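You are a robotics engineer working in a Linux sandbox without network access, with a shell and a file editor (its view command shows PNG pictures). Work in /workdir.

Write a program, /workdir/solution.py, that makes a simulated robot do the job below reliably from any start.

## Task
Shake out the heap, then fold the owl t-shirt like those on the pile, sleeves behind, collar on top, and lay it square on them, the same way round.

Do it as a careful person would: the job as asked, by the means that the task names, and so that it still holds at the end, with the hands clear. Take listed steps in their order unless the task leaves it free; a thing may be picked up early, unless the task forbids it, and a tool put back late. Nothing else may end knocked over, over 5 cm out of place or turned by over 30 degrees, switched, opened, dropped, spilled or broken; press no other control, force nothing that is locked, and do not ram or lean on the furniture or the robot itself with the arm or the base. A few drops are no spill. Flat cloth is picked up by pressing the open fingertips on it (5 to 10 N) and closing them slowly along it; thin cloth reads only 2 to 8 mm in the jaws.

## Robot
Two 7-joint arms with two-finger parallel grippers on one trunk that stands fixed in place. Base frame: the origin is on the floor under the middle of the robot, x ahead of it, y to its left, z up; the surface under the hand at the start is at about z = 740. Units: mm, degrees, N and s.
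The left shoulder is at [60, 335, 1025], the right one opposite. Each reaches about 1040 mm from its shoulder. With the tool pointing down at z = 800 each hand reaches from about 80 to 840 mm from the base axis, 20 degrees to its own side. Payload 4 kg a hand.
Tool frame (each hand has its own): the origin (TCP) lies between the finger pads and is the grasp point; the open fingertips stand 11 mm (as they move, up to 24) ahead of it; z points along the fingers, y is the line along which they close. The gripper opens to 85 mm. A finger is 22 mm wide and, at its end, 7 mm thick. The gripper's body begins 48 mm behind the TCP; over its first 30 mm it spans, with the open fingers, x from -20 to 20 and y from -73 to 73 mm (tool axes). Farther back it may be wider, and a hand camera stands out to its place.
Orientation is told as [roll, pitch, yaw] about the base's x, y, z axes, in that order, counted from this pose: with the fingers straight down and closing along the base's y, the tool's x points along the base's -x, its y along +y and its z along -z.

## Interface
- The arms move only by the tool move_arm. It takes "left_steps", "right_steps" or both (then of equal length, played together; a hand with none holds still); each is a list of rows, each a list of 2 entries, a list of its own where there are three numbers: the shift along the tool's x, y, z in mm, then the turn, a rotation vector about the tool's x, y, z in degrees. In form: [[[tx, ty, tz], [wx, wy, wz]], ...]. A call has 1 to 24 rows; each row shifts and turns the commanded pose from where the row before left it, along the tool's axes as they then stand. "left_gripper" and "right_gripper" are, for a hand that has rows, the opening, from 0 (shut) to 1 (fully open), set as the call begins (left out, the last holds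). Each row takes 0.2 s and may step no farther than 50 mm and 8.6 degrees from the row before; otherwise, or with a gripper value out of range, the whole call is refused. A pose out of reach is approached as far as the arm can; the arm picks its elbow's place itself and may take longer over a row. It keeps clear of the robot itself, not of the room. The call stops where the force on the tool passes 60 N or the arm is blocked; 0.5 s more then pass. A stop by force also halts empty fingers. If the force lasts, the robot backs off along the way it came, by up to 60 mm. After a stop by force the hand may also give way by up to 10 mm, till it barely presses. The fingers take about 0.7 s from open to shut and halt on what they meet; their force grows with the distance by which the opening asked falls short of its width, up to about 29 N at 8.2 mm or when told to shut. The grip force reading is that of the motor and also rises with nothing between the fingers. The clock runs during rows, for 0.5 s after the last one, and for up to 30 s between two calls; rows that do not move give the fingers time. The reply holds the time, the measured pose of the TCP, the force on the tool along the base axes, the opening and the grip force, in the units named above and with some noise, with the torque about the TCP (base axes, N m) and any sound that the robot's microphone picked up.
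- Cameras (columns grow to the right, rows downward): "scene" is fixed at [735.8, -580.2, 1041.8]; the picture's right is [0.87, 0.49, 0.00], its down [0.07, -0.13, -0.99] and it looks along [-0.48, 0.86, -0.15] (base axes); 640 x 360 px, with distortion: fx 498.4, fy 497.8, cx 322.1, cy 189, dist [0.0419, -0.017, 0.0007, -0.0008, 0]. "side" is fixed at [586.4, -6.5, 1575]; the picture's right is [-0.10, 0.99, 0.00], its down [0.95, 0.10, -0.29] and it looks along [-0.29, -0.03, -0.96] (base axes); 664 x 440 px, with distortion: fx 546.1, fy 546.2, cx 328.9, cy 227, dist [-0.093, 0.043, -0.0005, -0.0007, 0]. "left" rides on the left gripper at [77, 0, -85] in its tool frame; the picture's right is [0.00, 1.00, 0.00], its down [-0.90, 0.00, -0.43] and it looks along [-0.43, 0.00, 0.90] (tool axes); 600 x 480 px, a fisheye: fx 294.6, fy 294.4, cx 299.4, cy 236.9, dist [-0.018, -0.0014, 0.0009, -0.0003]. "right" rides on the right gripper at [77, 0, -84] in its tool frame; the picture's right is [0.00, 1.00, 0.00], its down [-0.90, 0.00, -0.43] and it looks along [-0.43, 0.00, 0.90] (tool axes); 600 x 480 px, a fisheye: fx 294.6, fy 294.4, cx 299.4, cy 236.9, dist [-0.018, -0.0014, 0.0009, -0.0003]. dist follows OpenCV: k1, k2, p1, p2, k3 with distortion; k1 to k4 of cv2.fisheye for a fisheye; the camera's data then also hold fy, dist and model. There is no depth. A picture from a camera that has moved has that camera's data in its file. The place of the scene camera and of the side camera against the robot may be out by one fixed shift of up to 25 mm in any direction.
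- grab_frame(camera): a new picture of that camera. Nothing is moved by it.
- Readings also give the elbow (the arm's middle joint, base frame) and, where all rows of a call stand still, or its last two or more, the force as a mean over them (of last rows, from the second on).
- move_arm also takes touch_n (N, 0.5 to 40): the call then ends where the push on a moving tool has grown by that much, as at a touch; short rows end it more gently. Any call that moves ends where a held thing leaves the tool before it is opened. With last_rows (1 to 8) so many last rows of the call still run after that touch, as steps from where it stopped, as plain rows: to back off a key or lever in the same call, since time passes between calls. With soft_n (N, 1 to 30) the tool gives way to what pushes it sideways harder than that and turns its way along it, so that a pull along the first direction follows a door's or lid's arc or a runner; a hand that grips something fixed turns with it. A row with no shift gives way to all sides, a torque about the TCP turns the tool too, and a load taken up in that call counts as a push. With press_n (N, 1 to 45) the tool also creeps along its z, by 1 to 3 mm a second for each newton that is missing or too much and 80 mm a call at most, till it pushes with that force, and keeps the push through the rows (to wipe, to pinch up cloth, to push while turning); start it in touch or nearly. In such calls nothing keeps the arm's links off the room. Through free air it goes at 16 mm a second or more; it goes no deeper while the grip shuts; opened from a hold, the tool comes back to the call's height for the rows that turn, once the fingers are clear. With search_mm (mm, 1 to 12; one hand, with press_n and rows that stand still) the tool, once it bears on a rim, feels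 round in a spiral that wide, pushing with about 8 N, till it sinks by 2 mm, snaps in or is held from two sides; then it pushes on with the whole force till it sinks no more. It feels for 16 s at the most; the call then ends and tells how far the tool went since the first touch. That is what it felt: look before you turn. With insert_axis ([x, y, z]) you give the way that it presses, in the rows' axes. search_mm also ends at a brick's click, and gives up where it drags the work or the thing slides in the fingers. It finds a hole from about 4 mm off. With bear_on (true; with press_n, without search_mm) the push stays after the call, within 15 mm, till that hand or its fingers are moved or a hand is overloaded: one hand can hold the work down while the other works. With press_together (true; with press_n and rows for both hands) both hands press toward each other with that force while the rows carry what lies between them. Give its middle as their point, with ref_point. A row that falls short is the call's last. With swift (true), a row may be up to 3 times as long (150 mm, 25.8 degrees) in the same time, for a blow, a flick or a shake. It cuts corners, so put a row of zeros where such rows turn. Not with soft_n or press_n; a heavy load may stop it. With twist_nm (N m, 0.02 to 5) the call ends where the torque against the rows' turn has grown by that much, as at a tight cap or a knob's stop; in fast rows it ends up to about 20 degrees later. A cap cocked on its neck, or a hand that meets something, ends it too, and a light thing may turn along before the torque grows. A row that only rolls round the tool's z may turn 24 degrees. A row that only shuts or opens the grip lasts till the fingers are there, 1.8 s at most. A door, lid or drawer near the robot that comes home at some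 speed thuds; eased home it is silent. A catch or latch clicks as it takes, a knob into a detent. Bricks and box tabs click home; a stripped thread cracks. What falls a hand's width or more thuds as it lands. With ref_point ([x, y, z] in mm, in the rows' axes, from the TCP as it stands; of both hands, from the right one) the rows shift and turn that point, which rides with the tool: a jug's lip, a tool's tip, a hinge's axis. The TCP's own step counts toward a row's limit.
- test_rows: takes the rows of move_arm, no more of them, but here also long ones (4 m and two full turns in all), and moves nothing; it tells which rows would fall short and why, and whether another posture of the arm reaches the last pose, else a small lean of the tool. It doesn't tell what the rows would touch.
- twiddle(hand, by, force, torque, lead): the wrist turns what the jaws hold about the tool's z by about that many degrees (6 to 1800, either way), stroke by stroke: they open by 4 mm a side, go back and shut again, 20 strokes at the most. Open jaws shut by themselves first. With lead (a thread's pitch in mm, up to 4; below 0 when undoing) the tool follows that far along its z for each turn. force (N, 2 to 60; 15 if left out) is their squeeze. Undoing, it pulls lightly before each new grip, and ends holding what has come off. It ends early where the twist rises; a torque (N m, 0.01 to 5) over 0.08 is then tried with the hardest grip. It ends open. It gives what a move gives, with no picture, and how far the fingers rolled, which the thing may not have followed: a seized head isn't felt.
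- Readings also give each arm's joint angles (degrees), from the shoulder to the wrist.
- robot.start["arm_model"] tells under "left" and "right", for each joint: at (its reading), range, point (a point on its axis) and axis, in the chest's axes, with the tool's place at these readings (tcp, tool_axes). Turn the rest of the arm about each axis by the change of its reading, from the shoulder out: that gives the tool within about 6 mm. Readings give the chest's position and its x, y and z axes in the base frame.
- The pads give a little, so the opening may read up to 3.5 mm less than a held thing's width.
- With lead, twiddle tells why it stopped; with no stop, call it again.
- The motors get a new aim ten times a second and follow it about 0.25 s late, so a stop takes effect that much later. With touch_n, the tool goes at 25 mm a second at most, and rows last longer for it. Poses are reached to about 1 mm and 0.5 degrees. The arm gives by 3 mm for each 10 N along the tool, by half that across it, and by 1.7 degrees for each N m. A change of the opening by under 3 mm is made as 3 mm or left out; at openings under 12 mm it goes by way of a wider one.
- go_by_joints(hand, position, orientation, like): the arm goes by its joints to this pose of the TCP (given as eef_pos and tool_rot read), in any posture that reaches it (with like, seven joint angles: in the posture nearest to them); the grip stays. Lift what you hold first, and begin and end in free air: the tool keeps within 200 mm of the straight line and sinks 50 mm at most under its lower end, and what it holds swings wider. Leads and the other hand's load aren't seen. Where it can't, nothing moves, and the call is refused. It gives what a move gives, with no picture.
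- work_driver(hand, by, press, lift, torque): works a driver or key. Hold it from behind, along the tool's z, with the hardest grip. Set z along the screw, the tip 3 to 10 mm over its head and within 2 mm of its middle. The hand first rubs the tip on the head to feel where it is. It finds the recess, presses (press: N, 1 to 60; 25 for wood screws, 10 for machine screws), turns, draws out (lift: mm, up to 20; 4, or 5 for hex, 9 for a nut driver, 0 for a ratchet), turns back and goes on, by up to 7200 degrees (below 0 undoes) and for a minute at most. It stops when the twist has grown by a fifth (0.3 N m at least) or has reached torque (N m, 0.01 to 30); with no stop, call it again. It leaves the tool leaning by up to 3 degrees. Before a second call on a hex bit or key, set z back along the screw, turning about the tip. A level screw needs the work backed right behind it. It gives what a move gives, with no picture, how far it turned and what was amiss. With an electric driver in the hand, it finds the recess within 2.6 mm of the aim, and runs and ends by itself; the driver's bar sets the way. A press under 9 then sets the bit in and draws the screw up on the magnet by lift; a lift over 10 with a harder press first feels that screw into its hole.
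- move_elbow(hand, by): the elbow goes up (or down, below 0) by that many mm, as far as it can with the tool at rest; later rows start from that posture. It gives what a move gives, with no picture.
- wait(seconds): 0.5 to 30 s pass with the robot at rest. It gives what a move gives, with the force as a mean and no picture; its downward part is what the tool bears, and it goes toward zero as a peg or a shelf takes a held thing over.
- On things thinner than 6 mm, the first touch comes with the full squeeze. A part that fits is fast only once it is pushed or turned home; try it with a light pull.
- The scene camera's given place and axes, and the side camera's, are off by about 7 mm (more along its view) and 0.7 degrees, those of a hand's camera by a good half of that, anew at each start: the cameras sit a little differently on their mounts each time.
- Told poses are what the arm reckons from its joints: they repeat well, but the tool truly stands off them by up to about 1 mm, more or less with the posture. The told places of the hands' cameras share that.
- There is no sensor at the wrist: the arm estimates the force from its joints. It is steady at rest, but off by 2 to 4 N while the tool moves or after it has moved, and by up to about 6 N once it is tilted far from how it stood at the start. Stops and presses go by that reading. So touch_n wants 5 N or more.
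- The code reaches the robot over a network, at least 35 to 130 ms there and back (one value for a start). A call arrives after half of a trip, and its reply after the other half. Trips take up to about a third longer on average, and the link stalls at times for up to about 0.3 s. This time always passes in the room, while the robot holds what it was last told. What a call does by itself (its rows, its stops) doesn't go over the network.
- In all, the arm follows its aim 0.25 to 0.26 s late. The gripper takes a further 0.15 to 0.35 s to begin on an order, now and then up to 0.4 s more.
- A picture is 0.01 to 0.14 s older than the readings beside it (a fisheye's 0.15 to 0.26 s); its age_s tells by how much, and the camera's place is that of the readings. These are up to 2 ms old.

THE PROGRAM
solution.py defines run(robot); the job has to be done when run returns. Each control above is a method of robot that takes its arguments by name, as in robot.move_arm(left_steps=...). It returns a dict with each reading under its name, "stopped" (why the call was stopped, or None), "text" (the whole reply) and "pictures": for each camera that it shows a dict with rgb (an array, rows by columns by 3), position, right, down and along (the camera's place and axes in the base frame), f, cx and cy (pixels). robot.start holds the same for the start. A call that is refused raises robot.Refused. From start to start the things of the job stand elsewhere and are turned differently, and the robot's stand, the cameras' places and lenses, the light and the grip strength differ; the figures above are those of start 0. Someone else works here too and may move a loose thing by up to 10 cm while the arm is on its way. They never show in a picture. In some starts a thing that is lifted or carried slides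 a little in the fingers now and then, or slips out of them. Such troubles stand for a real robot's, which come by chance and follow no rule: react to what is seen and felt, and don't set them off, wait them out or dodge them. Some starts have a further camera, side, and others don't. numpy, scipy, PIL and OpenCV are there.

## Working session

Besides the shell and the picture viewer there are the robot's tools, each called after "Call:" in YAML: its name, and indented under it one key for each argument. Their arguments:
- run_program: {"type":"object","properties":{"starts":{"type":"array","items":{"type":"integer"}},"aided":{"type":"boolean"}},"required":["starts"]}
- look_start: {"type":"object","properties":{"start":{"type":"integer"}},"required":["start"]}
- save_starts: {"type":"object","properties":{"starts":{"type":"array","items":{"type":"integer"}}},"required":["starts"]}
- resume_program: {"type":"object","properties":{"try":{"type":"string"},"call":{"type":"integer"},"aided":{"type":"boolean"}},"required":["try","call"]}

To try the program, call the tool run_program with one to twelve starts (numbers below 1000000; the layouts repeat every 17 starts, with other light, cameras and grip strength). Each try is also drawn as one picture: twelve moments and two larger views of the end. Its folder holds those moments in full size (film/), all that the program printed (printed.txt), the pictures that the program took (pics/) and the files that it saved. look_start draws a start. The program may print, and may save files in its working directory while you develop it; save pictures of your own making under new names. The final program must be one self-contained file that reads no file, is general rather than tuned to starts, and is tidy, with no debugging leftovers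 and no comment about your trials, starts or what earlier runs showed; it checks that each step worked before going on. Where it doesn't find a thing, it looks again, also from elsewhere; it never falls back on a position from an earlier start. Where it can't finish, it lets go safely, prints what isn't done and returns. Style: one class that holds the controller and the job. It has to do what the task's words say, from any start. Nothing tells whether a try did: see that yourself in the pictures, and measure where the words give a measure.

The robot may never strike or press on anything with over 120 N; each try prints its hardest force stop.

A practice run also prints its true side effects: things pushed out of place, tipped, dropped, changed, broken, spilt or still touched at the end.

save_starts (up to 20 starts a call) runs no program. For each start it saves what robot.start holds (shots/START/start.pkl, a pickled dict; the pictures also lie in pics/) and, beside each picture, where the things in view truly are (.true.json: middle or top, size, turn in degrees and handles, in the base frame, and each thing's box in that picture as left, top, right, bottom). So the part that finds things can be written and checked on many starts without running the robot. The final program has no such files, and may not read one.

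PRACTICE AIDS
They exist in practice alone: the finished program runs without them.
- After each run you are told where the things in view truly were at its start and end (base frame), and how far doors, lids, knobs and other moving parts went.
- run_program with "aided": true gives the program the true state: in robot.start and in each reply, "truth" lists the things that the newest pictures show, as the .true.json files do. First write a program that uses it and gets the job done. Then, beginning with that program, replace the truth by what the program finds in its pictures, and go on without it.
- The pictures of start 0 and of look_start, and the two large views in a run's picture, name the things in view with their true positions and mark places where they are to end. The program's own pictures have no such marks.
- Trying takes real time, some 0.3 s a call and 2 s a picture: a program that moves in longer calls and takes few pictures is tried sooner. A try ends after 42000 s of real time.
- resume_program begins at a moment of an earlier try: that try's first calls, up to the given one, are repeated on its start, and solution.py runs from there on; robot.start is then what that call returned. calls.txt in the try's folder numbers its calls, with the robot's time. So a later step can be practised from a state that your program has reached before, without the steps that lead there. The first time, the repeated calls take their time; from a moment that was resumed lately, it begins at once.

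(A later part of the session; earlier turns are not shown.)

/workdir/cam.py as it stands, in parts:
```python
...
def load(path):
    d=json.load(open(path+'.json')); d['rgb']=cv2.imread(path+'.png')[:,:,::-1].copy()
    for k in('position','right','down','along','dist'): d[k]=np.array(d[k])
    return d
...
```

View /workdir/view/a.png

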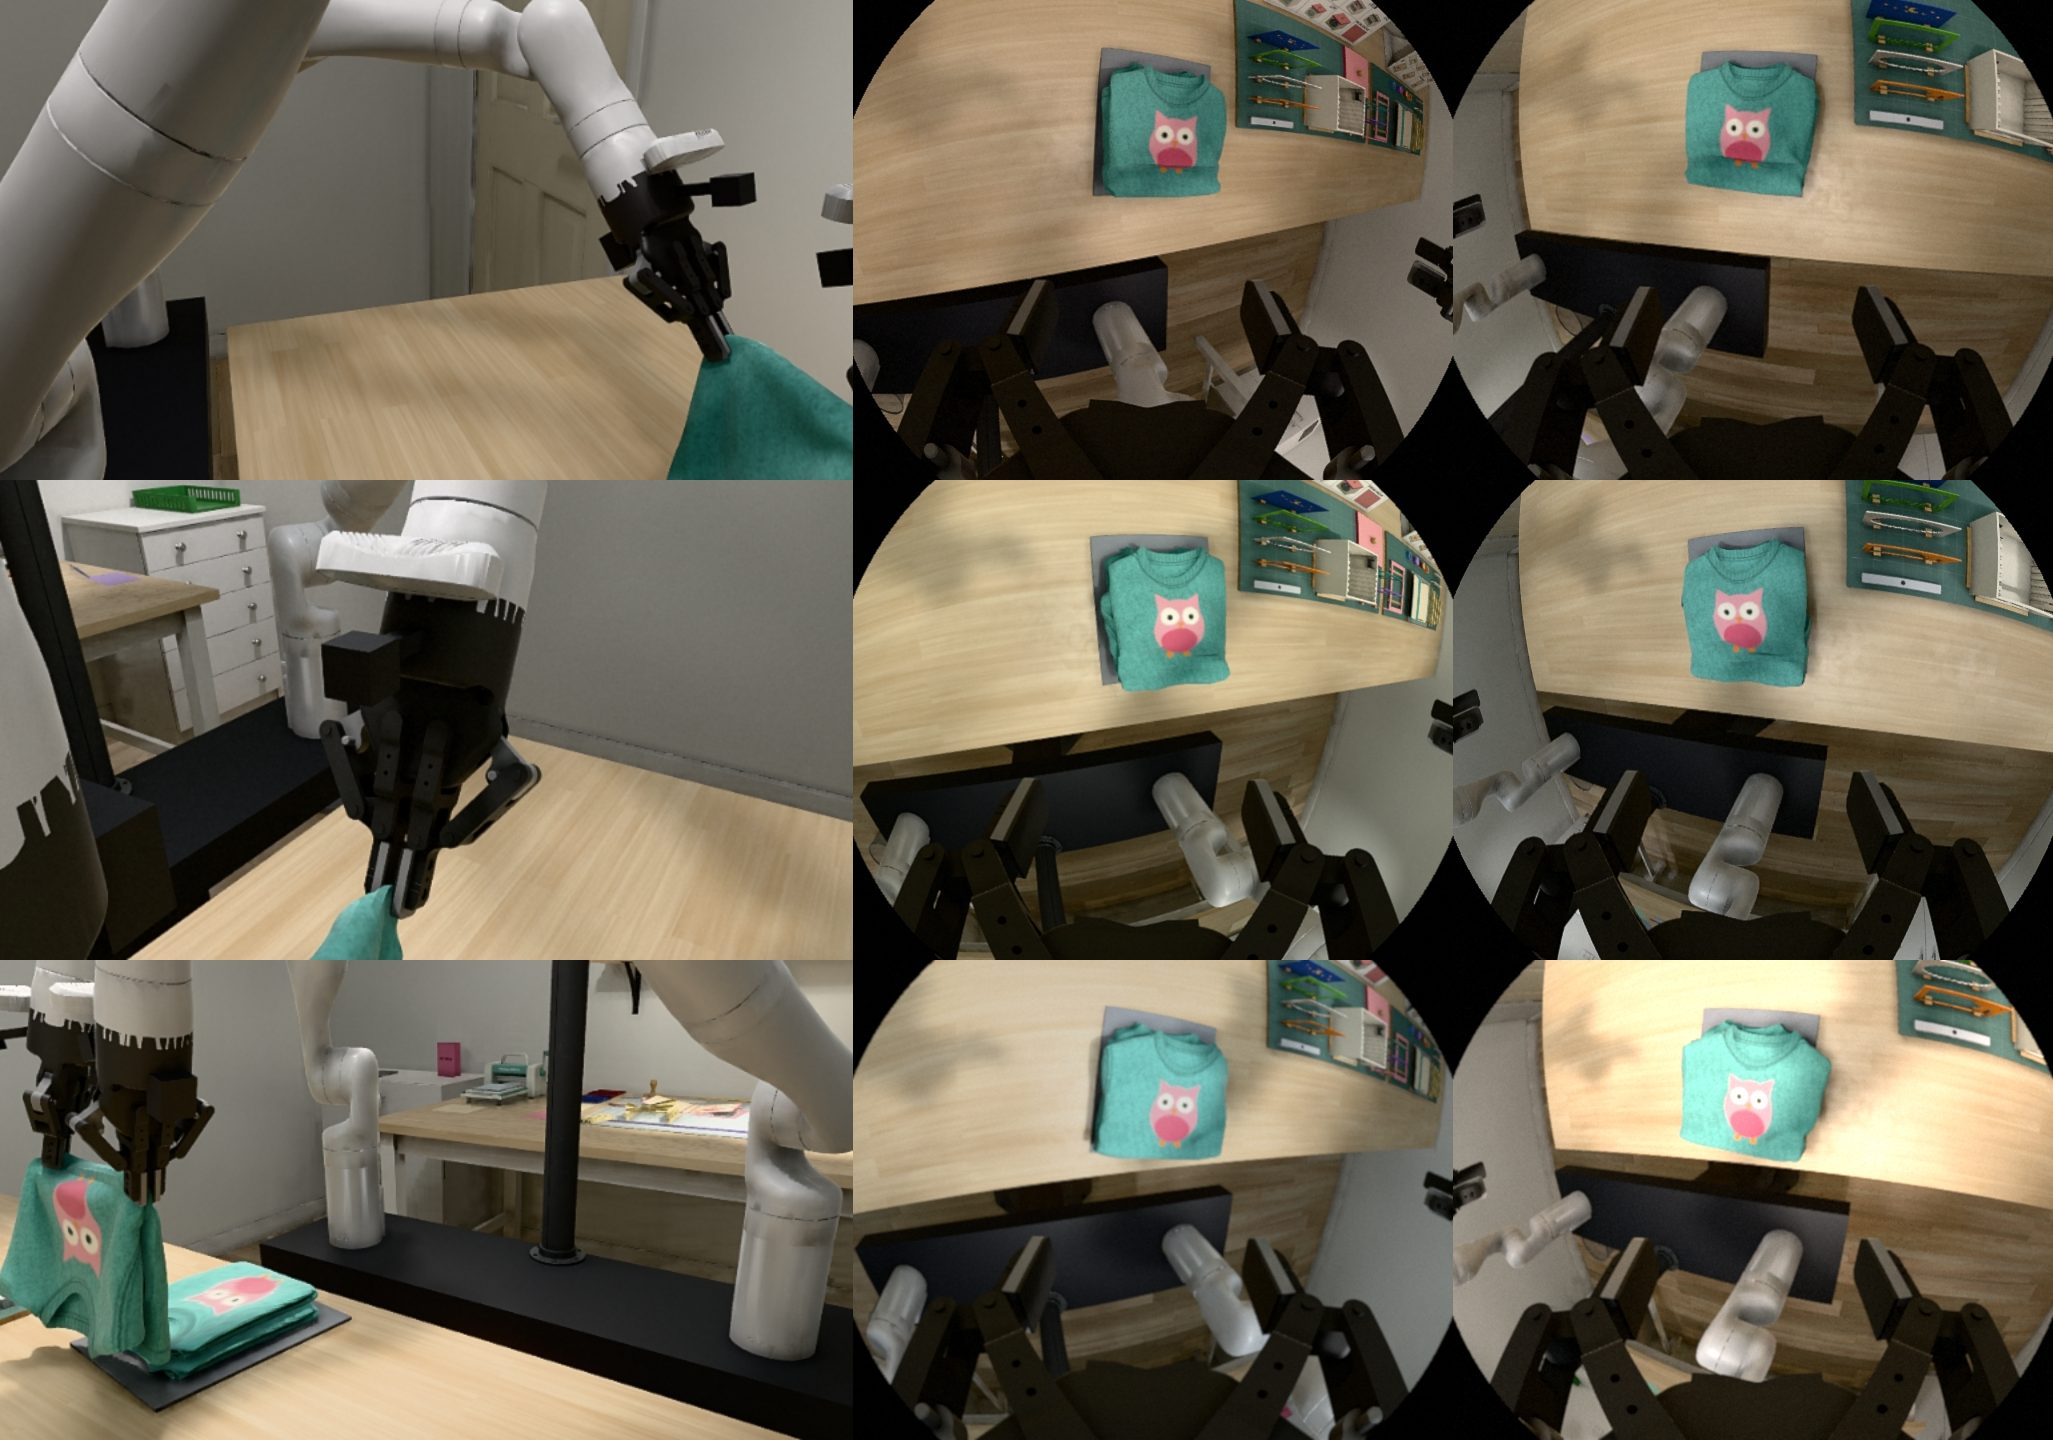

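```bash
cd /workdir && cat > tt.py <<'E'
import sys,re,glob,numpy as np,ast
run=sys.argv[1]; sel=eval(sys.argv[2]) if len(sys.argv)>2 else None; last=int(sys.argv[3]) if len(sys.argv)>3 else 99
for d in sorted(glob.glob(f'runs/{run}*'),key=lambda d:int(re.findall(r'start(\d+)',d)[0])):
    n=int(re.findall(r'start(\d+)',d)[0])
    if sel and n not in sel: continue
    print('==',n); tags=[f.split('/')[-1][1:-4] for f in sorted(glob.glob(d+'/v*.png'))]
    L=[l for l in open(d+'/printed.txt') if l.startswith('   truth')]
    for t,l in list(zip(tags,L))[-last:]:
        m=re.match(r'\s+truth (.*) neck (.*) open (.*) top (.*) corners (.*)',l)
        oc,nk,op,top,co=[np.array(ast.literal_eval(x),float) for x in m.groups()]
        f=lambda p:f'({p[0]-nk[0]:.0f},{p[1]-nk[1]:.0f},{p[2]:.0f})'
        print(f'{t:9s} neck {nk.astype(int).tolist()} hem',f(oc[0]),f(oc[1]),f'd={np.linalg.norm(oc[0]-oc[1]):.0f}','cuffs',f(oc[2]),f(oc[3]),f'd={np.linalg.norm(oc[2]-oc[3]):.0f}','open',op,'top',top)
E
python tt.py 007 "[11,16,9,1,0]" 7
```

```text
== 0
01_see    neck [421, -45, 745] hem (163,18,741) (94,-6,741) d=73 cuffs (17,82,741) (157,-67,741) d=204 open 0.21 top 851.0
02_see    neck [469, 120, 746] hem (188,-145,750) (-128,-187,742) d=319 cuffs (-203,54,695) (213,101,741) d=421 open 0.66 top 769.0
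03_see    neck [369, 34, 742] hem (398,179,749) (421,-101,745) d=281 cuffs (124,-205,749) (98,217,753) d=423 open 0.92 top 769.0
04_side   neck [364, 33, 742] hem (411,129,752) (424,-99,745) d=228 cuffs (128,-203,749) (109,81,772) d=286 open 0.73 top 779.0
05_side   neck [370, 21, 742] hem (408,135,752) (422,-40,743) d=176 cuffs (111,13,747) (107,93,770) d=83 open 0.56 top 776.0
06_Hc     neck [379, 28, 742] hem (2,76,748) (19,-88,763) d=166 cuffs (116,7,747) (94,86,762) d=83 open 0.31 top 778.0
07_end    neck [379, -168, 742] hem (209,-51,816) (253,-226,803) d=181 cuffs (48,-84,791) (110,-28,765) d=87 open 0.42 top 823.0
== 1
03_see    neck [466, -91, 742] hem (424,149,743) (401,-162,746) d=312 cuffs (97,-214,741) (112,183,754) d=397 open 0.93 top 770.0
04_half   neck [466, -90, 742] hem (389,128,747) (401,-162,745) d=290 cuffs (97,-215,741) (115,27,754) d=243 open 0.77 top 775.0
05_side   neck [475, -83, 742] hem (389,81,742) (400,-157,744) d=238 cuffs (97,-222,742) (116,23,754) d=246 open 0.73 top 775.0
06_half   neck [477, -92, 742] hem (384,92,742) (389,-161,752) d=253 cuffs (90,-34,761) (115,27,754) d=66 open 0.61 top 777.0
07_side   neck [477, -92, 742] hem (383,97,742) (411,-98,767) d=199 cuffs (94,-34,761) (115,27,754) d=65 open 0.59 top 776.0
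08_Hc     neck [482, -85, 742] hem (26,125,743) (-7,-95,742) d=222 cuffs (92,-37,754) (114,17,755) d=58 open 0.33 top 779.0
09_end    neck [402, -443, 742] hem (263,-55,757) (226,-317,767) d=265 cuffs (21,-107,757) (70,-41,784) d=87 open 0.5 top 827.0
== 9
03_see    neck [326, 93, 742] hem (404,187,743) (419,-90,742) d=277 cuffs (103,-224,745) (79,212,755) d=437 open 0.9 top 773.0
04_half   neck [326, 95, 742] hem (399,192,746) (419,-92,742) d=285 cuffs (103,-226,745) (103,40,762) d=267 open 0.81 top 767.0
05_side   neck [328, 94, 742] hem (404,123,754) (418,-93,742) d=217 cuffs (102,-224,746) (102,43,762) d=267 open 0.79 top 766.0
06_half   neck [330, 91, 742] hem (400,121,754) (385,-101,742) d=223 cuffs (91,34,767) (101,55,764) d=23 open 0.62 top 771.0
07_side   neck [330, 90, 742] hem (405,117,753) (404,-63,742) d=180 cuffs (102,32,765) (104,55,764) d=23 open 0.62 top 768.0
08_Sf     neck [761, 120, 742] hem (-34,82,750) (-37,-107,742) d=189 cuffs (-101,27,745) (-92,69,746) d=43 open 0.33 top 780.0
09_end    neck [491, -301, 789] hem (-9,93,797) (-35,-91,742) d=194 cuffs (-48,-22,792) (-67,95,793) d=119 open 0.34 top 817.0
== 11
04_see    neck [283, -18, 742] hem (397,183,744) (407,-107,745) d=290 cuffs (109,-173,741) (96,208,741) d=381 open 0.9 top 773.0
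05_half   neck [287, -16, 742] hem (401,115,752) (407,-101,746) d=216 cuffs (111,-173,741) (99,209,741) d=382 open 0.85 top 773.0
06_side   neck [283, -15, 742] hem (404,101,750) (411,-102,746) d=203 cuffs (115,-174,741) (103,28,749) d=203 open 0.74 top 774.0
07_half   neck [284, -15, 742] hem (410,90,751) (417,-96,744) d=186 cuffs (115,-174,741) (105,28,748) d=202 open 0.75 top 773.0
08_side   neck [285, -17, 742] hem (406,87,752) (403,-68,755) d=155 cuffs (92,-22,756) (104,29,748) d=53 open 0.59 top 776.0
09_Hf     neck [292, -8, 742] hem (-1,70,749) (8,-84,762) d=155 cuffs (96,-22,749) (107,27,747) d=50 open 0.3 top 783.0
10_end    neck [550, -453, 789] hem (-21,116,790) (-37,-95,781) d=212 cuffs (-106,-11,806) (-97,37,801) d=49 open 0.32 top 822.0
== 16
01_see    neck [447, 33, 745] hem (162,-25,741) (89,-30,741) d=73 cuffs (38,75,741) (134,-106,741) d=205 open 0.21 top 851.0
02_see    neck [479, 157, 746] hem (122,-185,750) (-189,-138,742) d=315 cuffs (-210,53,741) (239,67,749) d=449 open 0.64 top 777.0
03_see    neck [318, 84, 742] hem (399,172,748) (420,-114,748) d=287 cuffs (119,-208,741) (128,197,743) d=405 open 0.91 top 777.0
04_side   neck [320, 89, 742] hem (402,88,748) (418,-119,748) d=208 cuffs (117,-213,741) (113,85,758) d=299 open 0.74 top 780.0
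05_side   neck [323, 77, 742] hem (402,97,747) (407,-68,754) d=165 cuffs (110,-13,749) (108,89,758) d=102 open 0.57 top 780.0
06_Hf     neck [327, 77, 742] hem (16,72,766) (44,-76,765) d=151 cuffs (113,-12,749) (104,89,751) d=101 open 0.32 top 796.0
07_end    neck [569, -305, 789] hem (-72,106,778) (-84,-86,772) d=192 cuffs (-101,-26,807) (-110,77,805) d=103 open 0.33 top 825.0
```

```bash
cd /workdir && python - <<'E'
import cv2,numpy as np,glob
def get(i,k,cam):
    fs=sorted(glob.glob(f'runs/007_start{i}/pics/*_{cam}.png')); im=cv2.imread(fs[k]); return cv2.resize(im[20:260,170:450],None,fx=1.8,fy=1.8,interpolation=cv2.INTER_CUBIC)
rows=[np.hstack([get(i,k,'right') for k in ks]) for i,ks in ((11,(-10,-8,-5,-4)),(1,(-9,-7,-5,-4)),(16,(-7,-6,-5,-4)))]
cv2.imwrite('view/a.png',np.vstack(rows))
E
```

```text
(no output)
```

View /workdir/view/a.png

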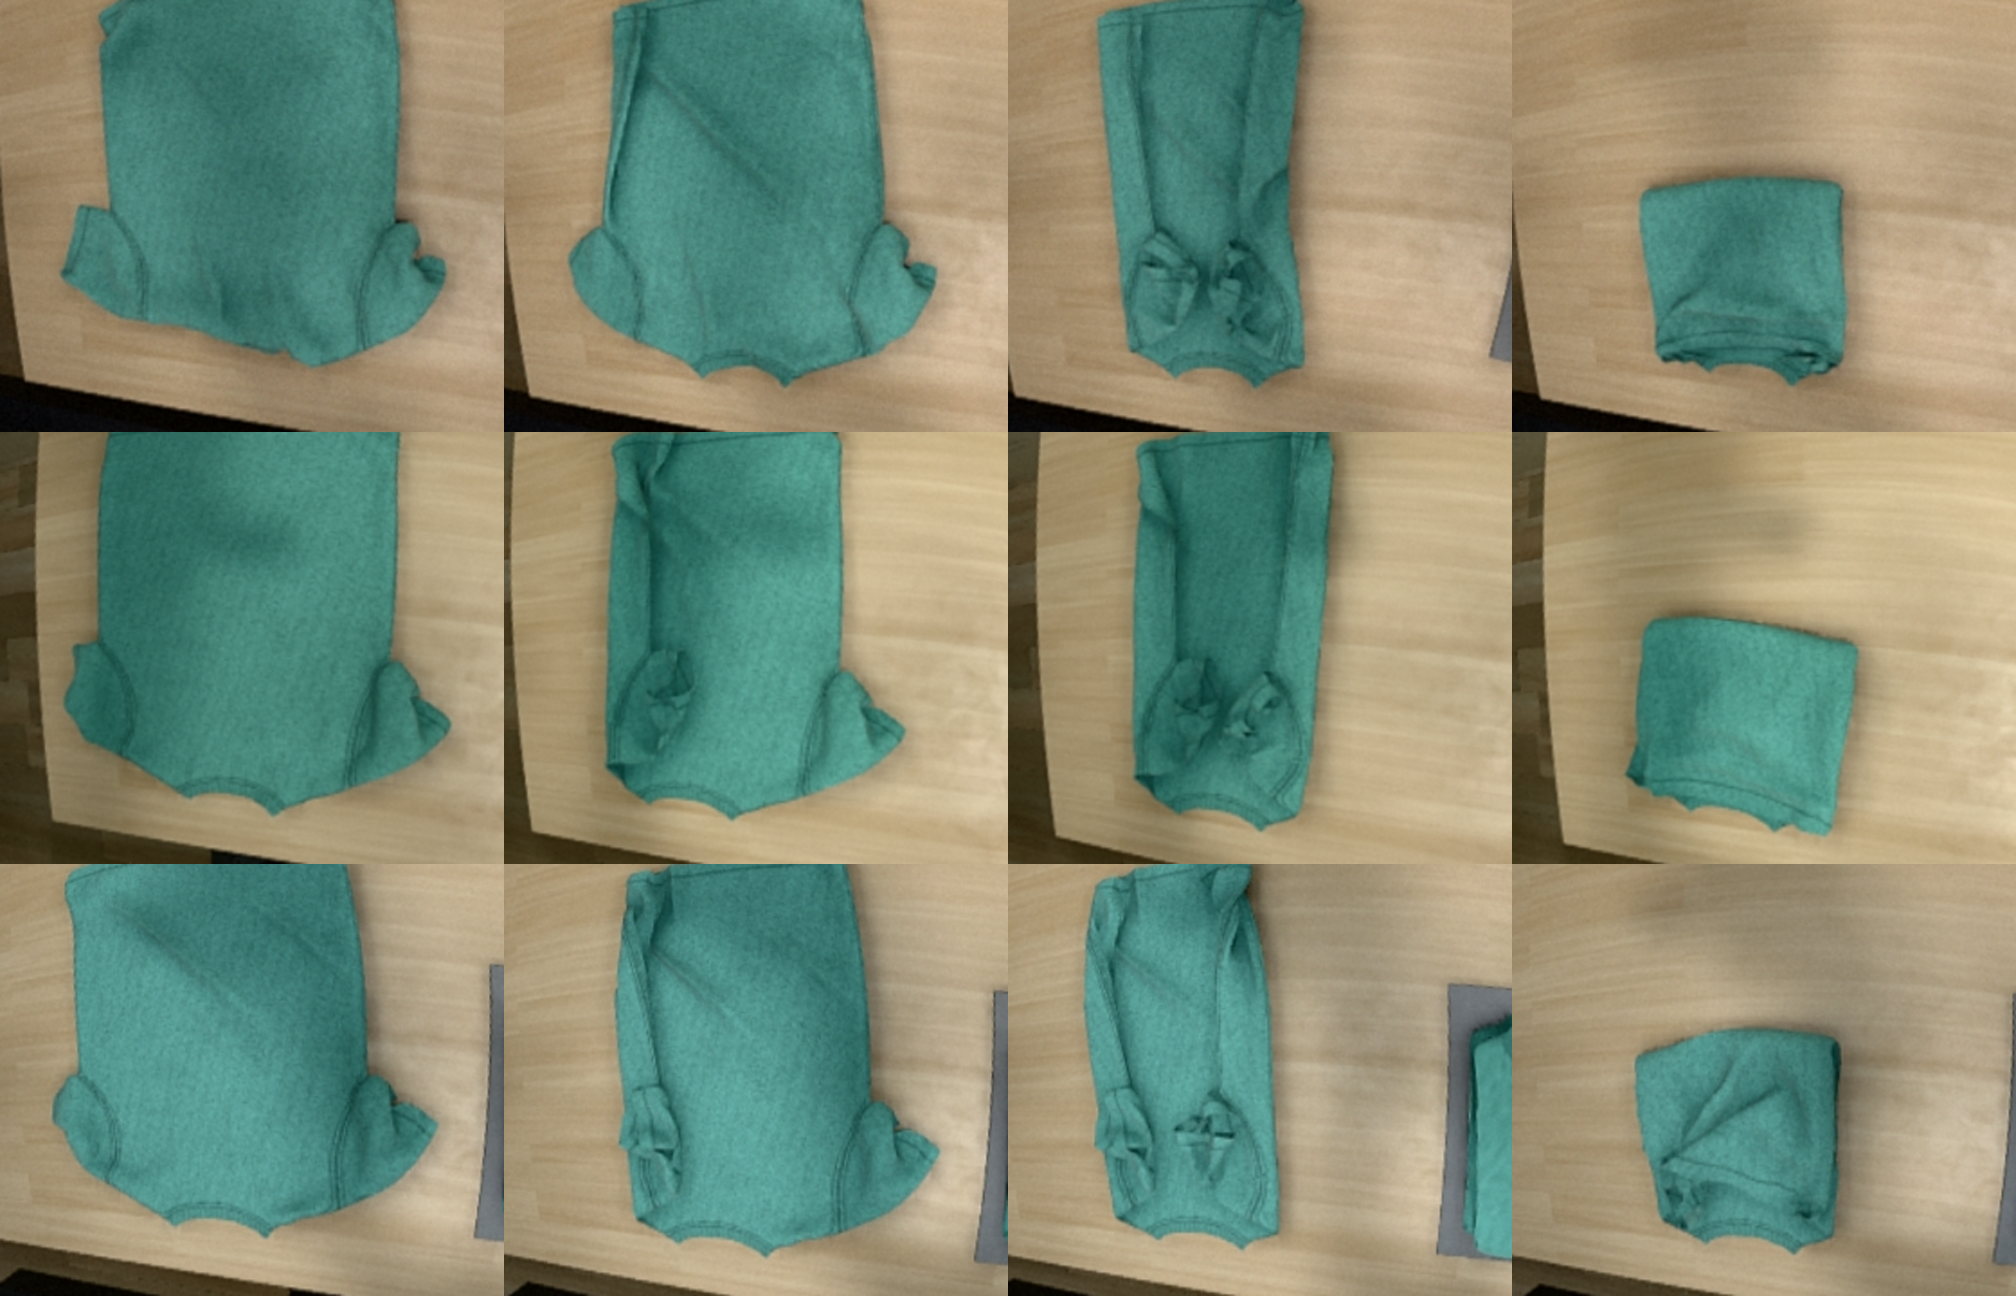

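```bash
cd /workdir && tail -n 16 runs/007_start6/printed.txt | cut -c1-260 | grep -v '^ *$'; tail -n 12 runs/007_start14/printed.txt | cut -c1-240| grep -v '^ *$'; head -c 900 runs/007_start6/calls.txt; grep -h 'plan cost' runs/007_start{1,4,6}/printed.txt | cut -c1-150; python - <<'E'
import pickle
for i in range(17):
    s=pickle.load(open(f'/workdir/shots/{i}/start.pkl','rb')); print(i,s['left_joint angles'],s['right_joint angles'])
print([ (j['range']) for j in s['arm_model']['left']['joints']] if isinstance(s['arm_model']['left'],dict) and 'joints' in s['arm_model']['left'] else s['arm_model']['left'])
E
```

```text
run>pinch>move t=206.4 real=2354 | r [374, 348, 757, 266, 3, 27] F[-0.1, 0.2, -2.7] w50.2 g0.2 | l [372, 556, 750, 267, 0, 1] F[0.5, 0.9, 2.3] w50.2 g0.4
run>pinch>move t=207.1 real=2371 | r [374, 348, 754, 266, 3, 27] F[0.2, -0.2, -2.7] w50.2 g0.1 | l [372, 556, 748, 267, 0, 0] F[-0.1, 1.0, 2.7] w50.2 g0.1
run>pinch>move t=207.9 real=2389 | r [374, 348, 750, 265, 3, 27] F[1.0, -1.1, -2.7] w50.2 g0.0 | l [373, 555, 746, 267, 0, 0] F[0.3, 0.9, 3.6] w50.5 g0.6
run>pinch>move t=208.6 real=2407 | r [374, 348, 748, 265, 3, 27] F[0.0, -0.7, -1.9] w50.2 g0.1 | l [373, 556, 745, 267, 0, 0] F[0.4, 1.0, 4.5] w50.5 g0.8
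run>pinch>move t=209.4 real=2426 | r [374, 348, 746, 266, 3, 27] F[0.7, -1.8, -2.0] w50.2 g0.2 | l [373, 556, 745, 267, 0, 0] F[0.0, 1.3, 6.5] w50.5 g1.2
run>pinch>move t=210.1 real=2446 | r [374, 348, 744, 266, 3, 27] F[0.3, -0.8, 0.6] w50.2 g0.1 | l [373, 556, 745, 267, 0, 0] F[0.0, 1.3, 6.3] w50.5 g0.7
run>pinch>move t=210.8 real=2466 | r [374, 348, 744, 266, 3, 27] F[0.2, -0.9, 1.8] w50.5 g0.6 | l [373, 556, 744, 267, 0, 0] F[0.1, 0.4, 7.4] w50.5 g1.5
run>pinch>move t=211.6 real=2485 | r [374, 348, 743, 266, 3, 27] F[0.1, -1.4, 3.1] w50.5 g0.7 | l [373, 556, 744, 267, 0, 0] F[0.0, 0.4, 7.4] w50.5 g1.2
run>pinch>stay t=214.3 real=2574 | r [377, 349, 746, 266, 3, 28] F[3.4, -0.4, 4.2] w3.4 g35.1 | l [375, 556, 746, 266, 0, 1] F[1.2, -0.1, 10.1] w3.4 g34.6
run>move t=216.7 real=2635 | r [430, 345, 869, 266, 3, 27] F[0.5, 0.7, -1.5] w3.4 g35.3 | l [439, 550, 879, 266, 0, 1] F[-0.4, 0.1, -0.5] w3.4 g35.1
     ! right hand out of reach, approached as far as the arm can: row 5 (row 5: joint 7 at its end (1 is at the shoulder); short by 10.0 mm and 0.0 degrees) [-15.5, 27.0, 20.5, 101.2, -10.6, 53.6, -46.2] [33.0, 82.0, -100.0, 56.3, -88.5, -75.3, 175.6]
SETBACK an arm was stopped on its way
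carry>pinch>travel>move t=138.7 real=1800 | l [309, 329, 856, 262, -3, -20] F[0.2, -0.7, -0.4] w40.0 g0.0 | r [288, 169, 854, 262, 1, 7] F[1.1, 1.5, -0.6] w40.0 g0.1
run>carry>pinch>move t=139.7 real=1805 | r [289, 169, 769, 262, 1, 8] F[0.5, 0.6, -0.9] w40.0 g0.0 | l [309, 329, 771, 262, -3, -20] F[-0.1, -0.2, 0.2] w40.0 g0.1
run>carry>pinch>move t=140.7 real=1818 | r [289, 169, 746, 262, 1, 8] F[1.4, 1.8, 1.2] w40.0 g0.1 | l [309, 329, 749, 262, -3, -20] F[-0.4, -1.2, -0.5] w40.0 g0.1
run>carry>pinch>move t=141.5 real=1837 | r [289, 169, 744, 262, 1, 8] F[1.6, 3.0, 0.8] w40.0 g0.4 | l [310, 329, 746, 262, -2, -20] F[-0.4, -0.8, 0.4] w40.0 g0.1
run>carry>pinch>move t=142.3 real=1860 | r [289, 169, 743, 262, 1, 8] F[1.1, 2.0, 2.4] w40.0 g0.2 | l [310, 329, 744, 262, -2, -20] F[-1.3, -1.9, 3.5] w40.0 g0.6
run>carry>pinch>move t=143.1 real=1879 | r [289, 169, 743, 262, 1, 7] F[0.9, 1.0, 4.1] w40.3 g0.3 | l [310, 329, 744, 262, -2, -20] F[-1.7, -1.8, 4.6] w40.0 g0.3
run>carry>pinch>stay t=144.6 real=1925 | r [290, 169, 744, 262, 2, 8] F[1.0, 0.1, 7.6] w3.6 g29.9 | l [312, 330, 745, 262, -2, -19] F[1.7, -0.9, 7.6] w0.0 g23.1
SETBACK there is no cloth in the left hand
1 5.4 s move_arm
2 6.1 s move_arm
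3 6.2 s grab_frame
4 6.2 s grab_frame
5 10.1 s move_arm
6 11.7 s move_arm
7 11.7 s grab_frame
8 11.7 s grab_frame
9 15.9 s move_arm
10 17.4 s move_arm
11 17.5 s grab_frame
12 17.5 s grab_frame
13 22.0 s move_arm
14 23.1 s move_arm
15 24.2 s move_arm
16 24.9 s move_arm
17 26.4 s move_arm
18 27.8 s move_arm
19 32.9 s move_arm
20 39.0 s move_arm
21 39.7 s move_arm
22 41.9 s move_arm
23 45.4 s move_arm
24 47.0 s move_arm
25 48.7 s move_arm
26 52.9 s move_arm
27 54.4 s move_arm
28 54.4 s grab_frame
29 54.5 s grab_frame
30 59.2 s move_arm
31 60.4 s move_arm
32 61.4 s move_arm
33 62.1 s move_arm
34 62.8 s move_arm
35 63.6 s move_arm
36 65.7 s move_arm
37 69.9 s move_arm
38 71.3 s move_arm
39 72.0 s move_arm
40 74.8 s move_arm
41 78.8 s move_arm
42 80.7 s move_arm
43 81.8 s move_arm
44 85.8 s move_arm
45 86.5 s move_arm
46 86.6 s grab_frame
47 86.6 s grab_frame
   plan cost 39 cpu 0.4 {'right': [687, -357, 742, 211, 0, 0], 'left': [569, -167, 742, 183, 2, 0]}
   plan cost 38 cpu 0.4 {'right': [687, -357, 742, 211, 0, 0], 'left': [569, -167, 742, 183, 2, 0]}
   plan cost 86 cpu 0.5 {'right': [782, -5, 745, 190, 16, 3], 'left': [491, -27, 746, 227, -14, -15]}
   plan cost 0 cpu 0.1 {'left': [558, 107, 742, 179, 0, 0]}
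   plan cost 44 cpu 0.1 {'right': [867, 15, 748, 179, 34, -1]}
   plan cost 0 cpu 0.1 {'right': [551, -287, 742, 179, 0, 0]}
   plan cost 29 cpu 0.1 {'right': [856, -235, 746, 179, 22, 0]}
   plan cost 135 cpu 0.2 {'right': [885, -192, 747, 223, 21, 19], 'left': [890, -13, 749, 133, 27, -29]}
   plan cost 120 cpu 0.2 {'right': [481, -179, 748, 80, 0, 0], 'left': [513, 29, 748, 215, 0, 0]}
   plan cost 114 cpu 0.3 {'right': [744, 211, 748, 236, 18, 26], 'left': [621, 395, 743, 187, -4, 0]}
   plan cost 261 cpu 0.4 {'left': [744, 211, 747, 94, 2, -28], 'right': [621, 395, 750, 209, 40, 22]}
   plan cost 55 cpu 0.5 {'left': [460, 286, 742, 303, 0, 0], 'right': [743, 212, 748, 205, 27, 13]}
   plan cost 29 cpu 0.1 {'left': [878, 421, 746, 167, 21, -5]}
   plan cost 0 cpu 0.1 {'left': [609, 534, 742, 167, 0, 0]}
   plan cost 16 cpu 0.1 {'left': [815, 143, 744, 167, 12, -3]}
   plan cost 0 cpu 0.2 {'left': [536, 133, 742, 167, 0, 0]}
   plan cost 140 cpu 0.2 {'right': [824, 173, 750, 235, 25, 36], 'left': [883, 383, 747, 145, 23, -16]}
   plan cost 48 cpu 0.2 {'right': [501, 245, 754, 267, 2, 34], 'left': [551, 460, 748, 267, 0, 0]}
   plan cost 838 cpu 0.4 {'right': [508, 430, 748, 235, 18, 26], 'left': [472, 650, 742, 343, 0, 0]}
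   plan cost 526 cpu 0.4 {'right': [508, 430, 749, 212, 32, 20], 'left': [472, 650, 742, 163, 0, 0]}
   plan cost 44 cpu 0.5 {'right': [289, 390, 746, 127, -13, 18], 'left': [564, 325, 742, 213, 0, 0]}
   plan cost 0 cpu 0.1 {'left': [444, 658, 742, 174, 0, 0]}
   plan cost 0 cpu 0.1 {'left': [736, 548, 742, 174, 0, 0]}
   plan cost 0 cpu 0.1 {'left': [403, 277, 742, 174, 0, 0]}
   plan cost 0 cpu 0.1 {'left': [688, 297, 742, 174, 0, 0]}
   plan cost 76 cpu 0.2 {'right': [731, 328, 750, 242, 22, 43], 'left': [741, 520, 742, 264, 0, 0]}
   plan cost 41 cpu 0.3 {'right': [372, 353, 753, 266, 2, 28], 'left': [374, 550, 748, 266, 0, 0]}
0 [-2.7, 18.9, -40.6, 81.2, 12.2, 84.4, 142.5] [-14.6, 14.7, -47.4, 82.8, 10.8, 87.1, 147.8]
1 [20.6, 35.7, -20.1, 46.8, 11.7, 98.9, 144.7] [45.0, 24.5, 86.4, 100.0, -24.9, 79.4, -134.1]
2 [-35.6, 24.5, -65.4, 81.4, 22.1, 87.9, 151.5] [20.6, 23.7, -18.3, 79.4, 7.4, 78.1, 141.0]
3 [-11.8, 29.2, -47.7, 77.4, 21.3, 82.6, 145.1] [-0.6, 20.4, -40.5, 80.8, 13.2, 83.6, 140.4]
4 [-0.9, 20.9, 32.9, 81.4, -11.3, 81.0, -146.2] [34.7, 16.7, -10.8, 83.2, 3.2, 80.3, 134.4]
5 [0.1, 33.0, -39.9, 72.9, 20.7, 81.2, 141.6] [38.1, 25.2, 68.2, 79.6, -23.4, 90.3, -152.1]
6 [-6.6, 28.5, 38.4, 76.3, -17.5, 81.1, -135.8] [49.3, 23.7, 1.3, 77.6, -0.5, 78.8, 131.9]
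7 [-4.5, 17.0, -38.9, 85.2, 10.7, 81.5, 145.3] [-21.9, 32.5, -62.7, 80.5, 28.6, 83.9, 140.1]
8 [6.9, 18.1, -29.3, 76.6, 8.7, 87.5, 144.7] [-25.3, 30.8, -59.2, 88.7, 27.0, 75.9, 143.0]
9 [-19.7, 22.6, -41.5, 90.7, 15.6, 72.6, 155.7] [5.6, 19.3, -31.8, 79.7, 10.1, 83.9, 142.9]
10 [-40.6, 26.6, -70.0, 88.2, 25.1, 82.8, 149.4] [1.1, 21.7, -38.8, 84.5, 13.7, 78.6, 139.4]
11 [23.1, 24.1, -18.5, 65.0, 7.5, 92.1, 140.2] [-41.9, 39.2, -72.2, 82.4, 37.2, 84.8, 150.6]
12 [-17.6, 22.9, -40.5, 89.1, 15.3, 73.6, 155.0] [7.2, 20.9, -33.1, 76.2, 11.3, 86.1, 140.7]
13 [7.7, 19.4, -30.6, 75.1, 9.7, 88.1, 142.9] [-10.0, 16.8, -45.8, 82.4, 12.1, 85.7, 144.5]
14 [5.2, 13.0, 27.0, 85.0, -6.0, 83.6, -158.2] [33.6, 15.8, -10.9, 84.6, 3.0, 79.9, 135.4]
15 [25.2, 39.1, -18.2, 46.1, 11.4, 96.0, 141.8] [29.4, 24.0, 55.0, 88.2, -20.0, 78.1, -152.6]
16 [-30.4, 44.5, -73.4, 79.7, 42.3, 86.0, 139.4] [5.8, 20.4, -34.7, 73.7, 11.5, 89.4, 141.2]
{'at': [-30.42, 44.52, -73.42, 79.71, 42.29, 86.01, 139.44], 'range': [[-175.0, 175.0], [-126.0, 126.0], [-175.0, 175.0], [2.0, 145.0], [-175.0, 175.0], [-117.0, 117.0], [-175.0, 175.0]], 'point': [[60.0, 330.0, -128.4], [57.3, 334.6, 0.0], [181.3, 414.8, 150.0], [305.6, 485.7, 304.3], [460.8, 346.8, 294.1], [541.0, 277.9, 286.7], [540.7, 277.7, 119.3]], 'axis': [[0.0, 0.0, -1.0], [-0.5063, 0.8624, 0.0], [0.6046, 0.355, 0.713], [0.4449, 0.592, -0.672], [0.758, -0.6485, -0.0695], [0.65, 0.7599, -0.001], [-0.0006, -0.0008, -1.0]], 'slides': [False, False, False, False, False, False, False], 'tcp': [540.7, 277.5, -22.8], 'tool_axes': [[-1.0, -0.0003, 0.0006], [-0.0003, 1.0, -0.0008], [-0.0006, -0.0008, -1.0]]}
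```

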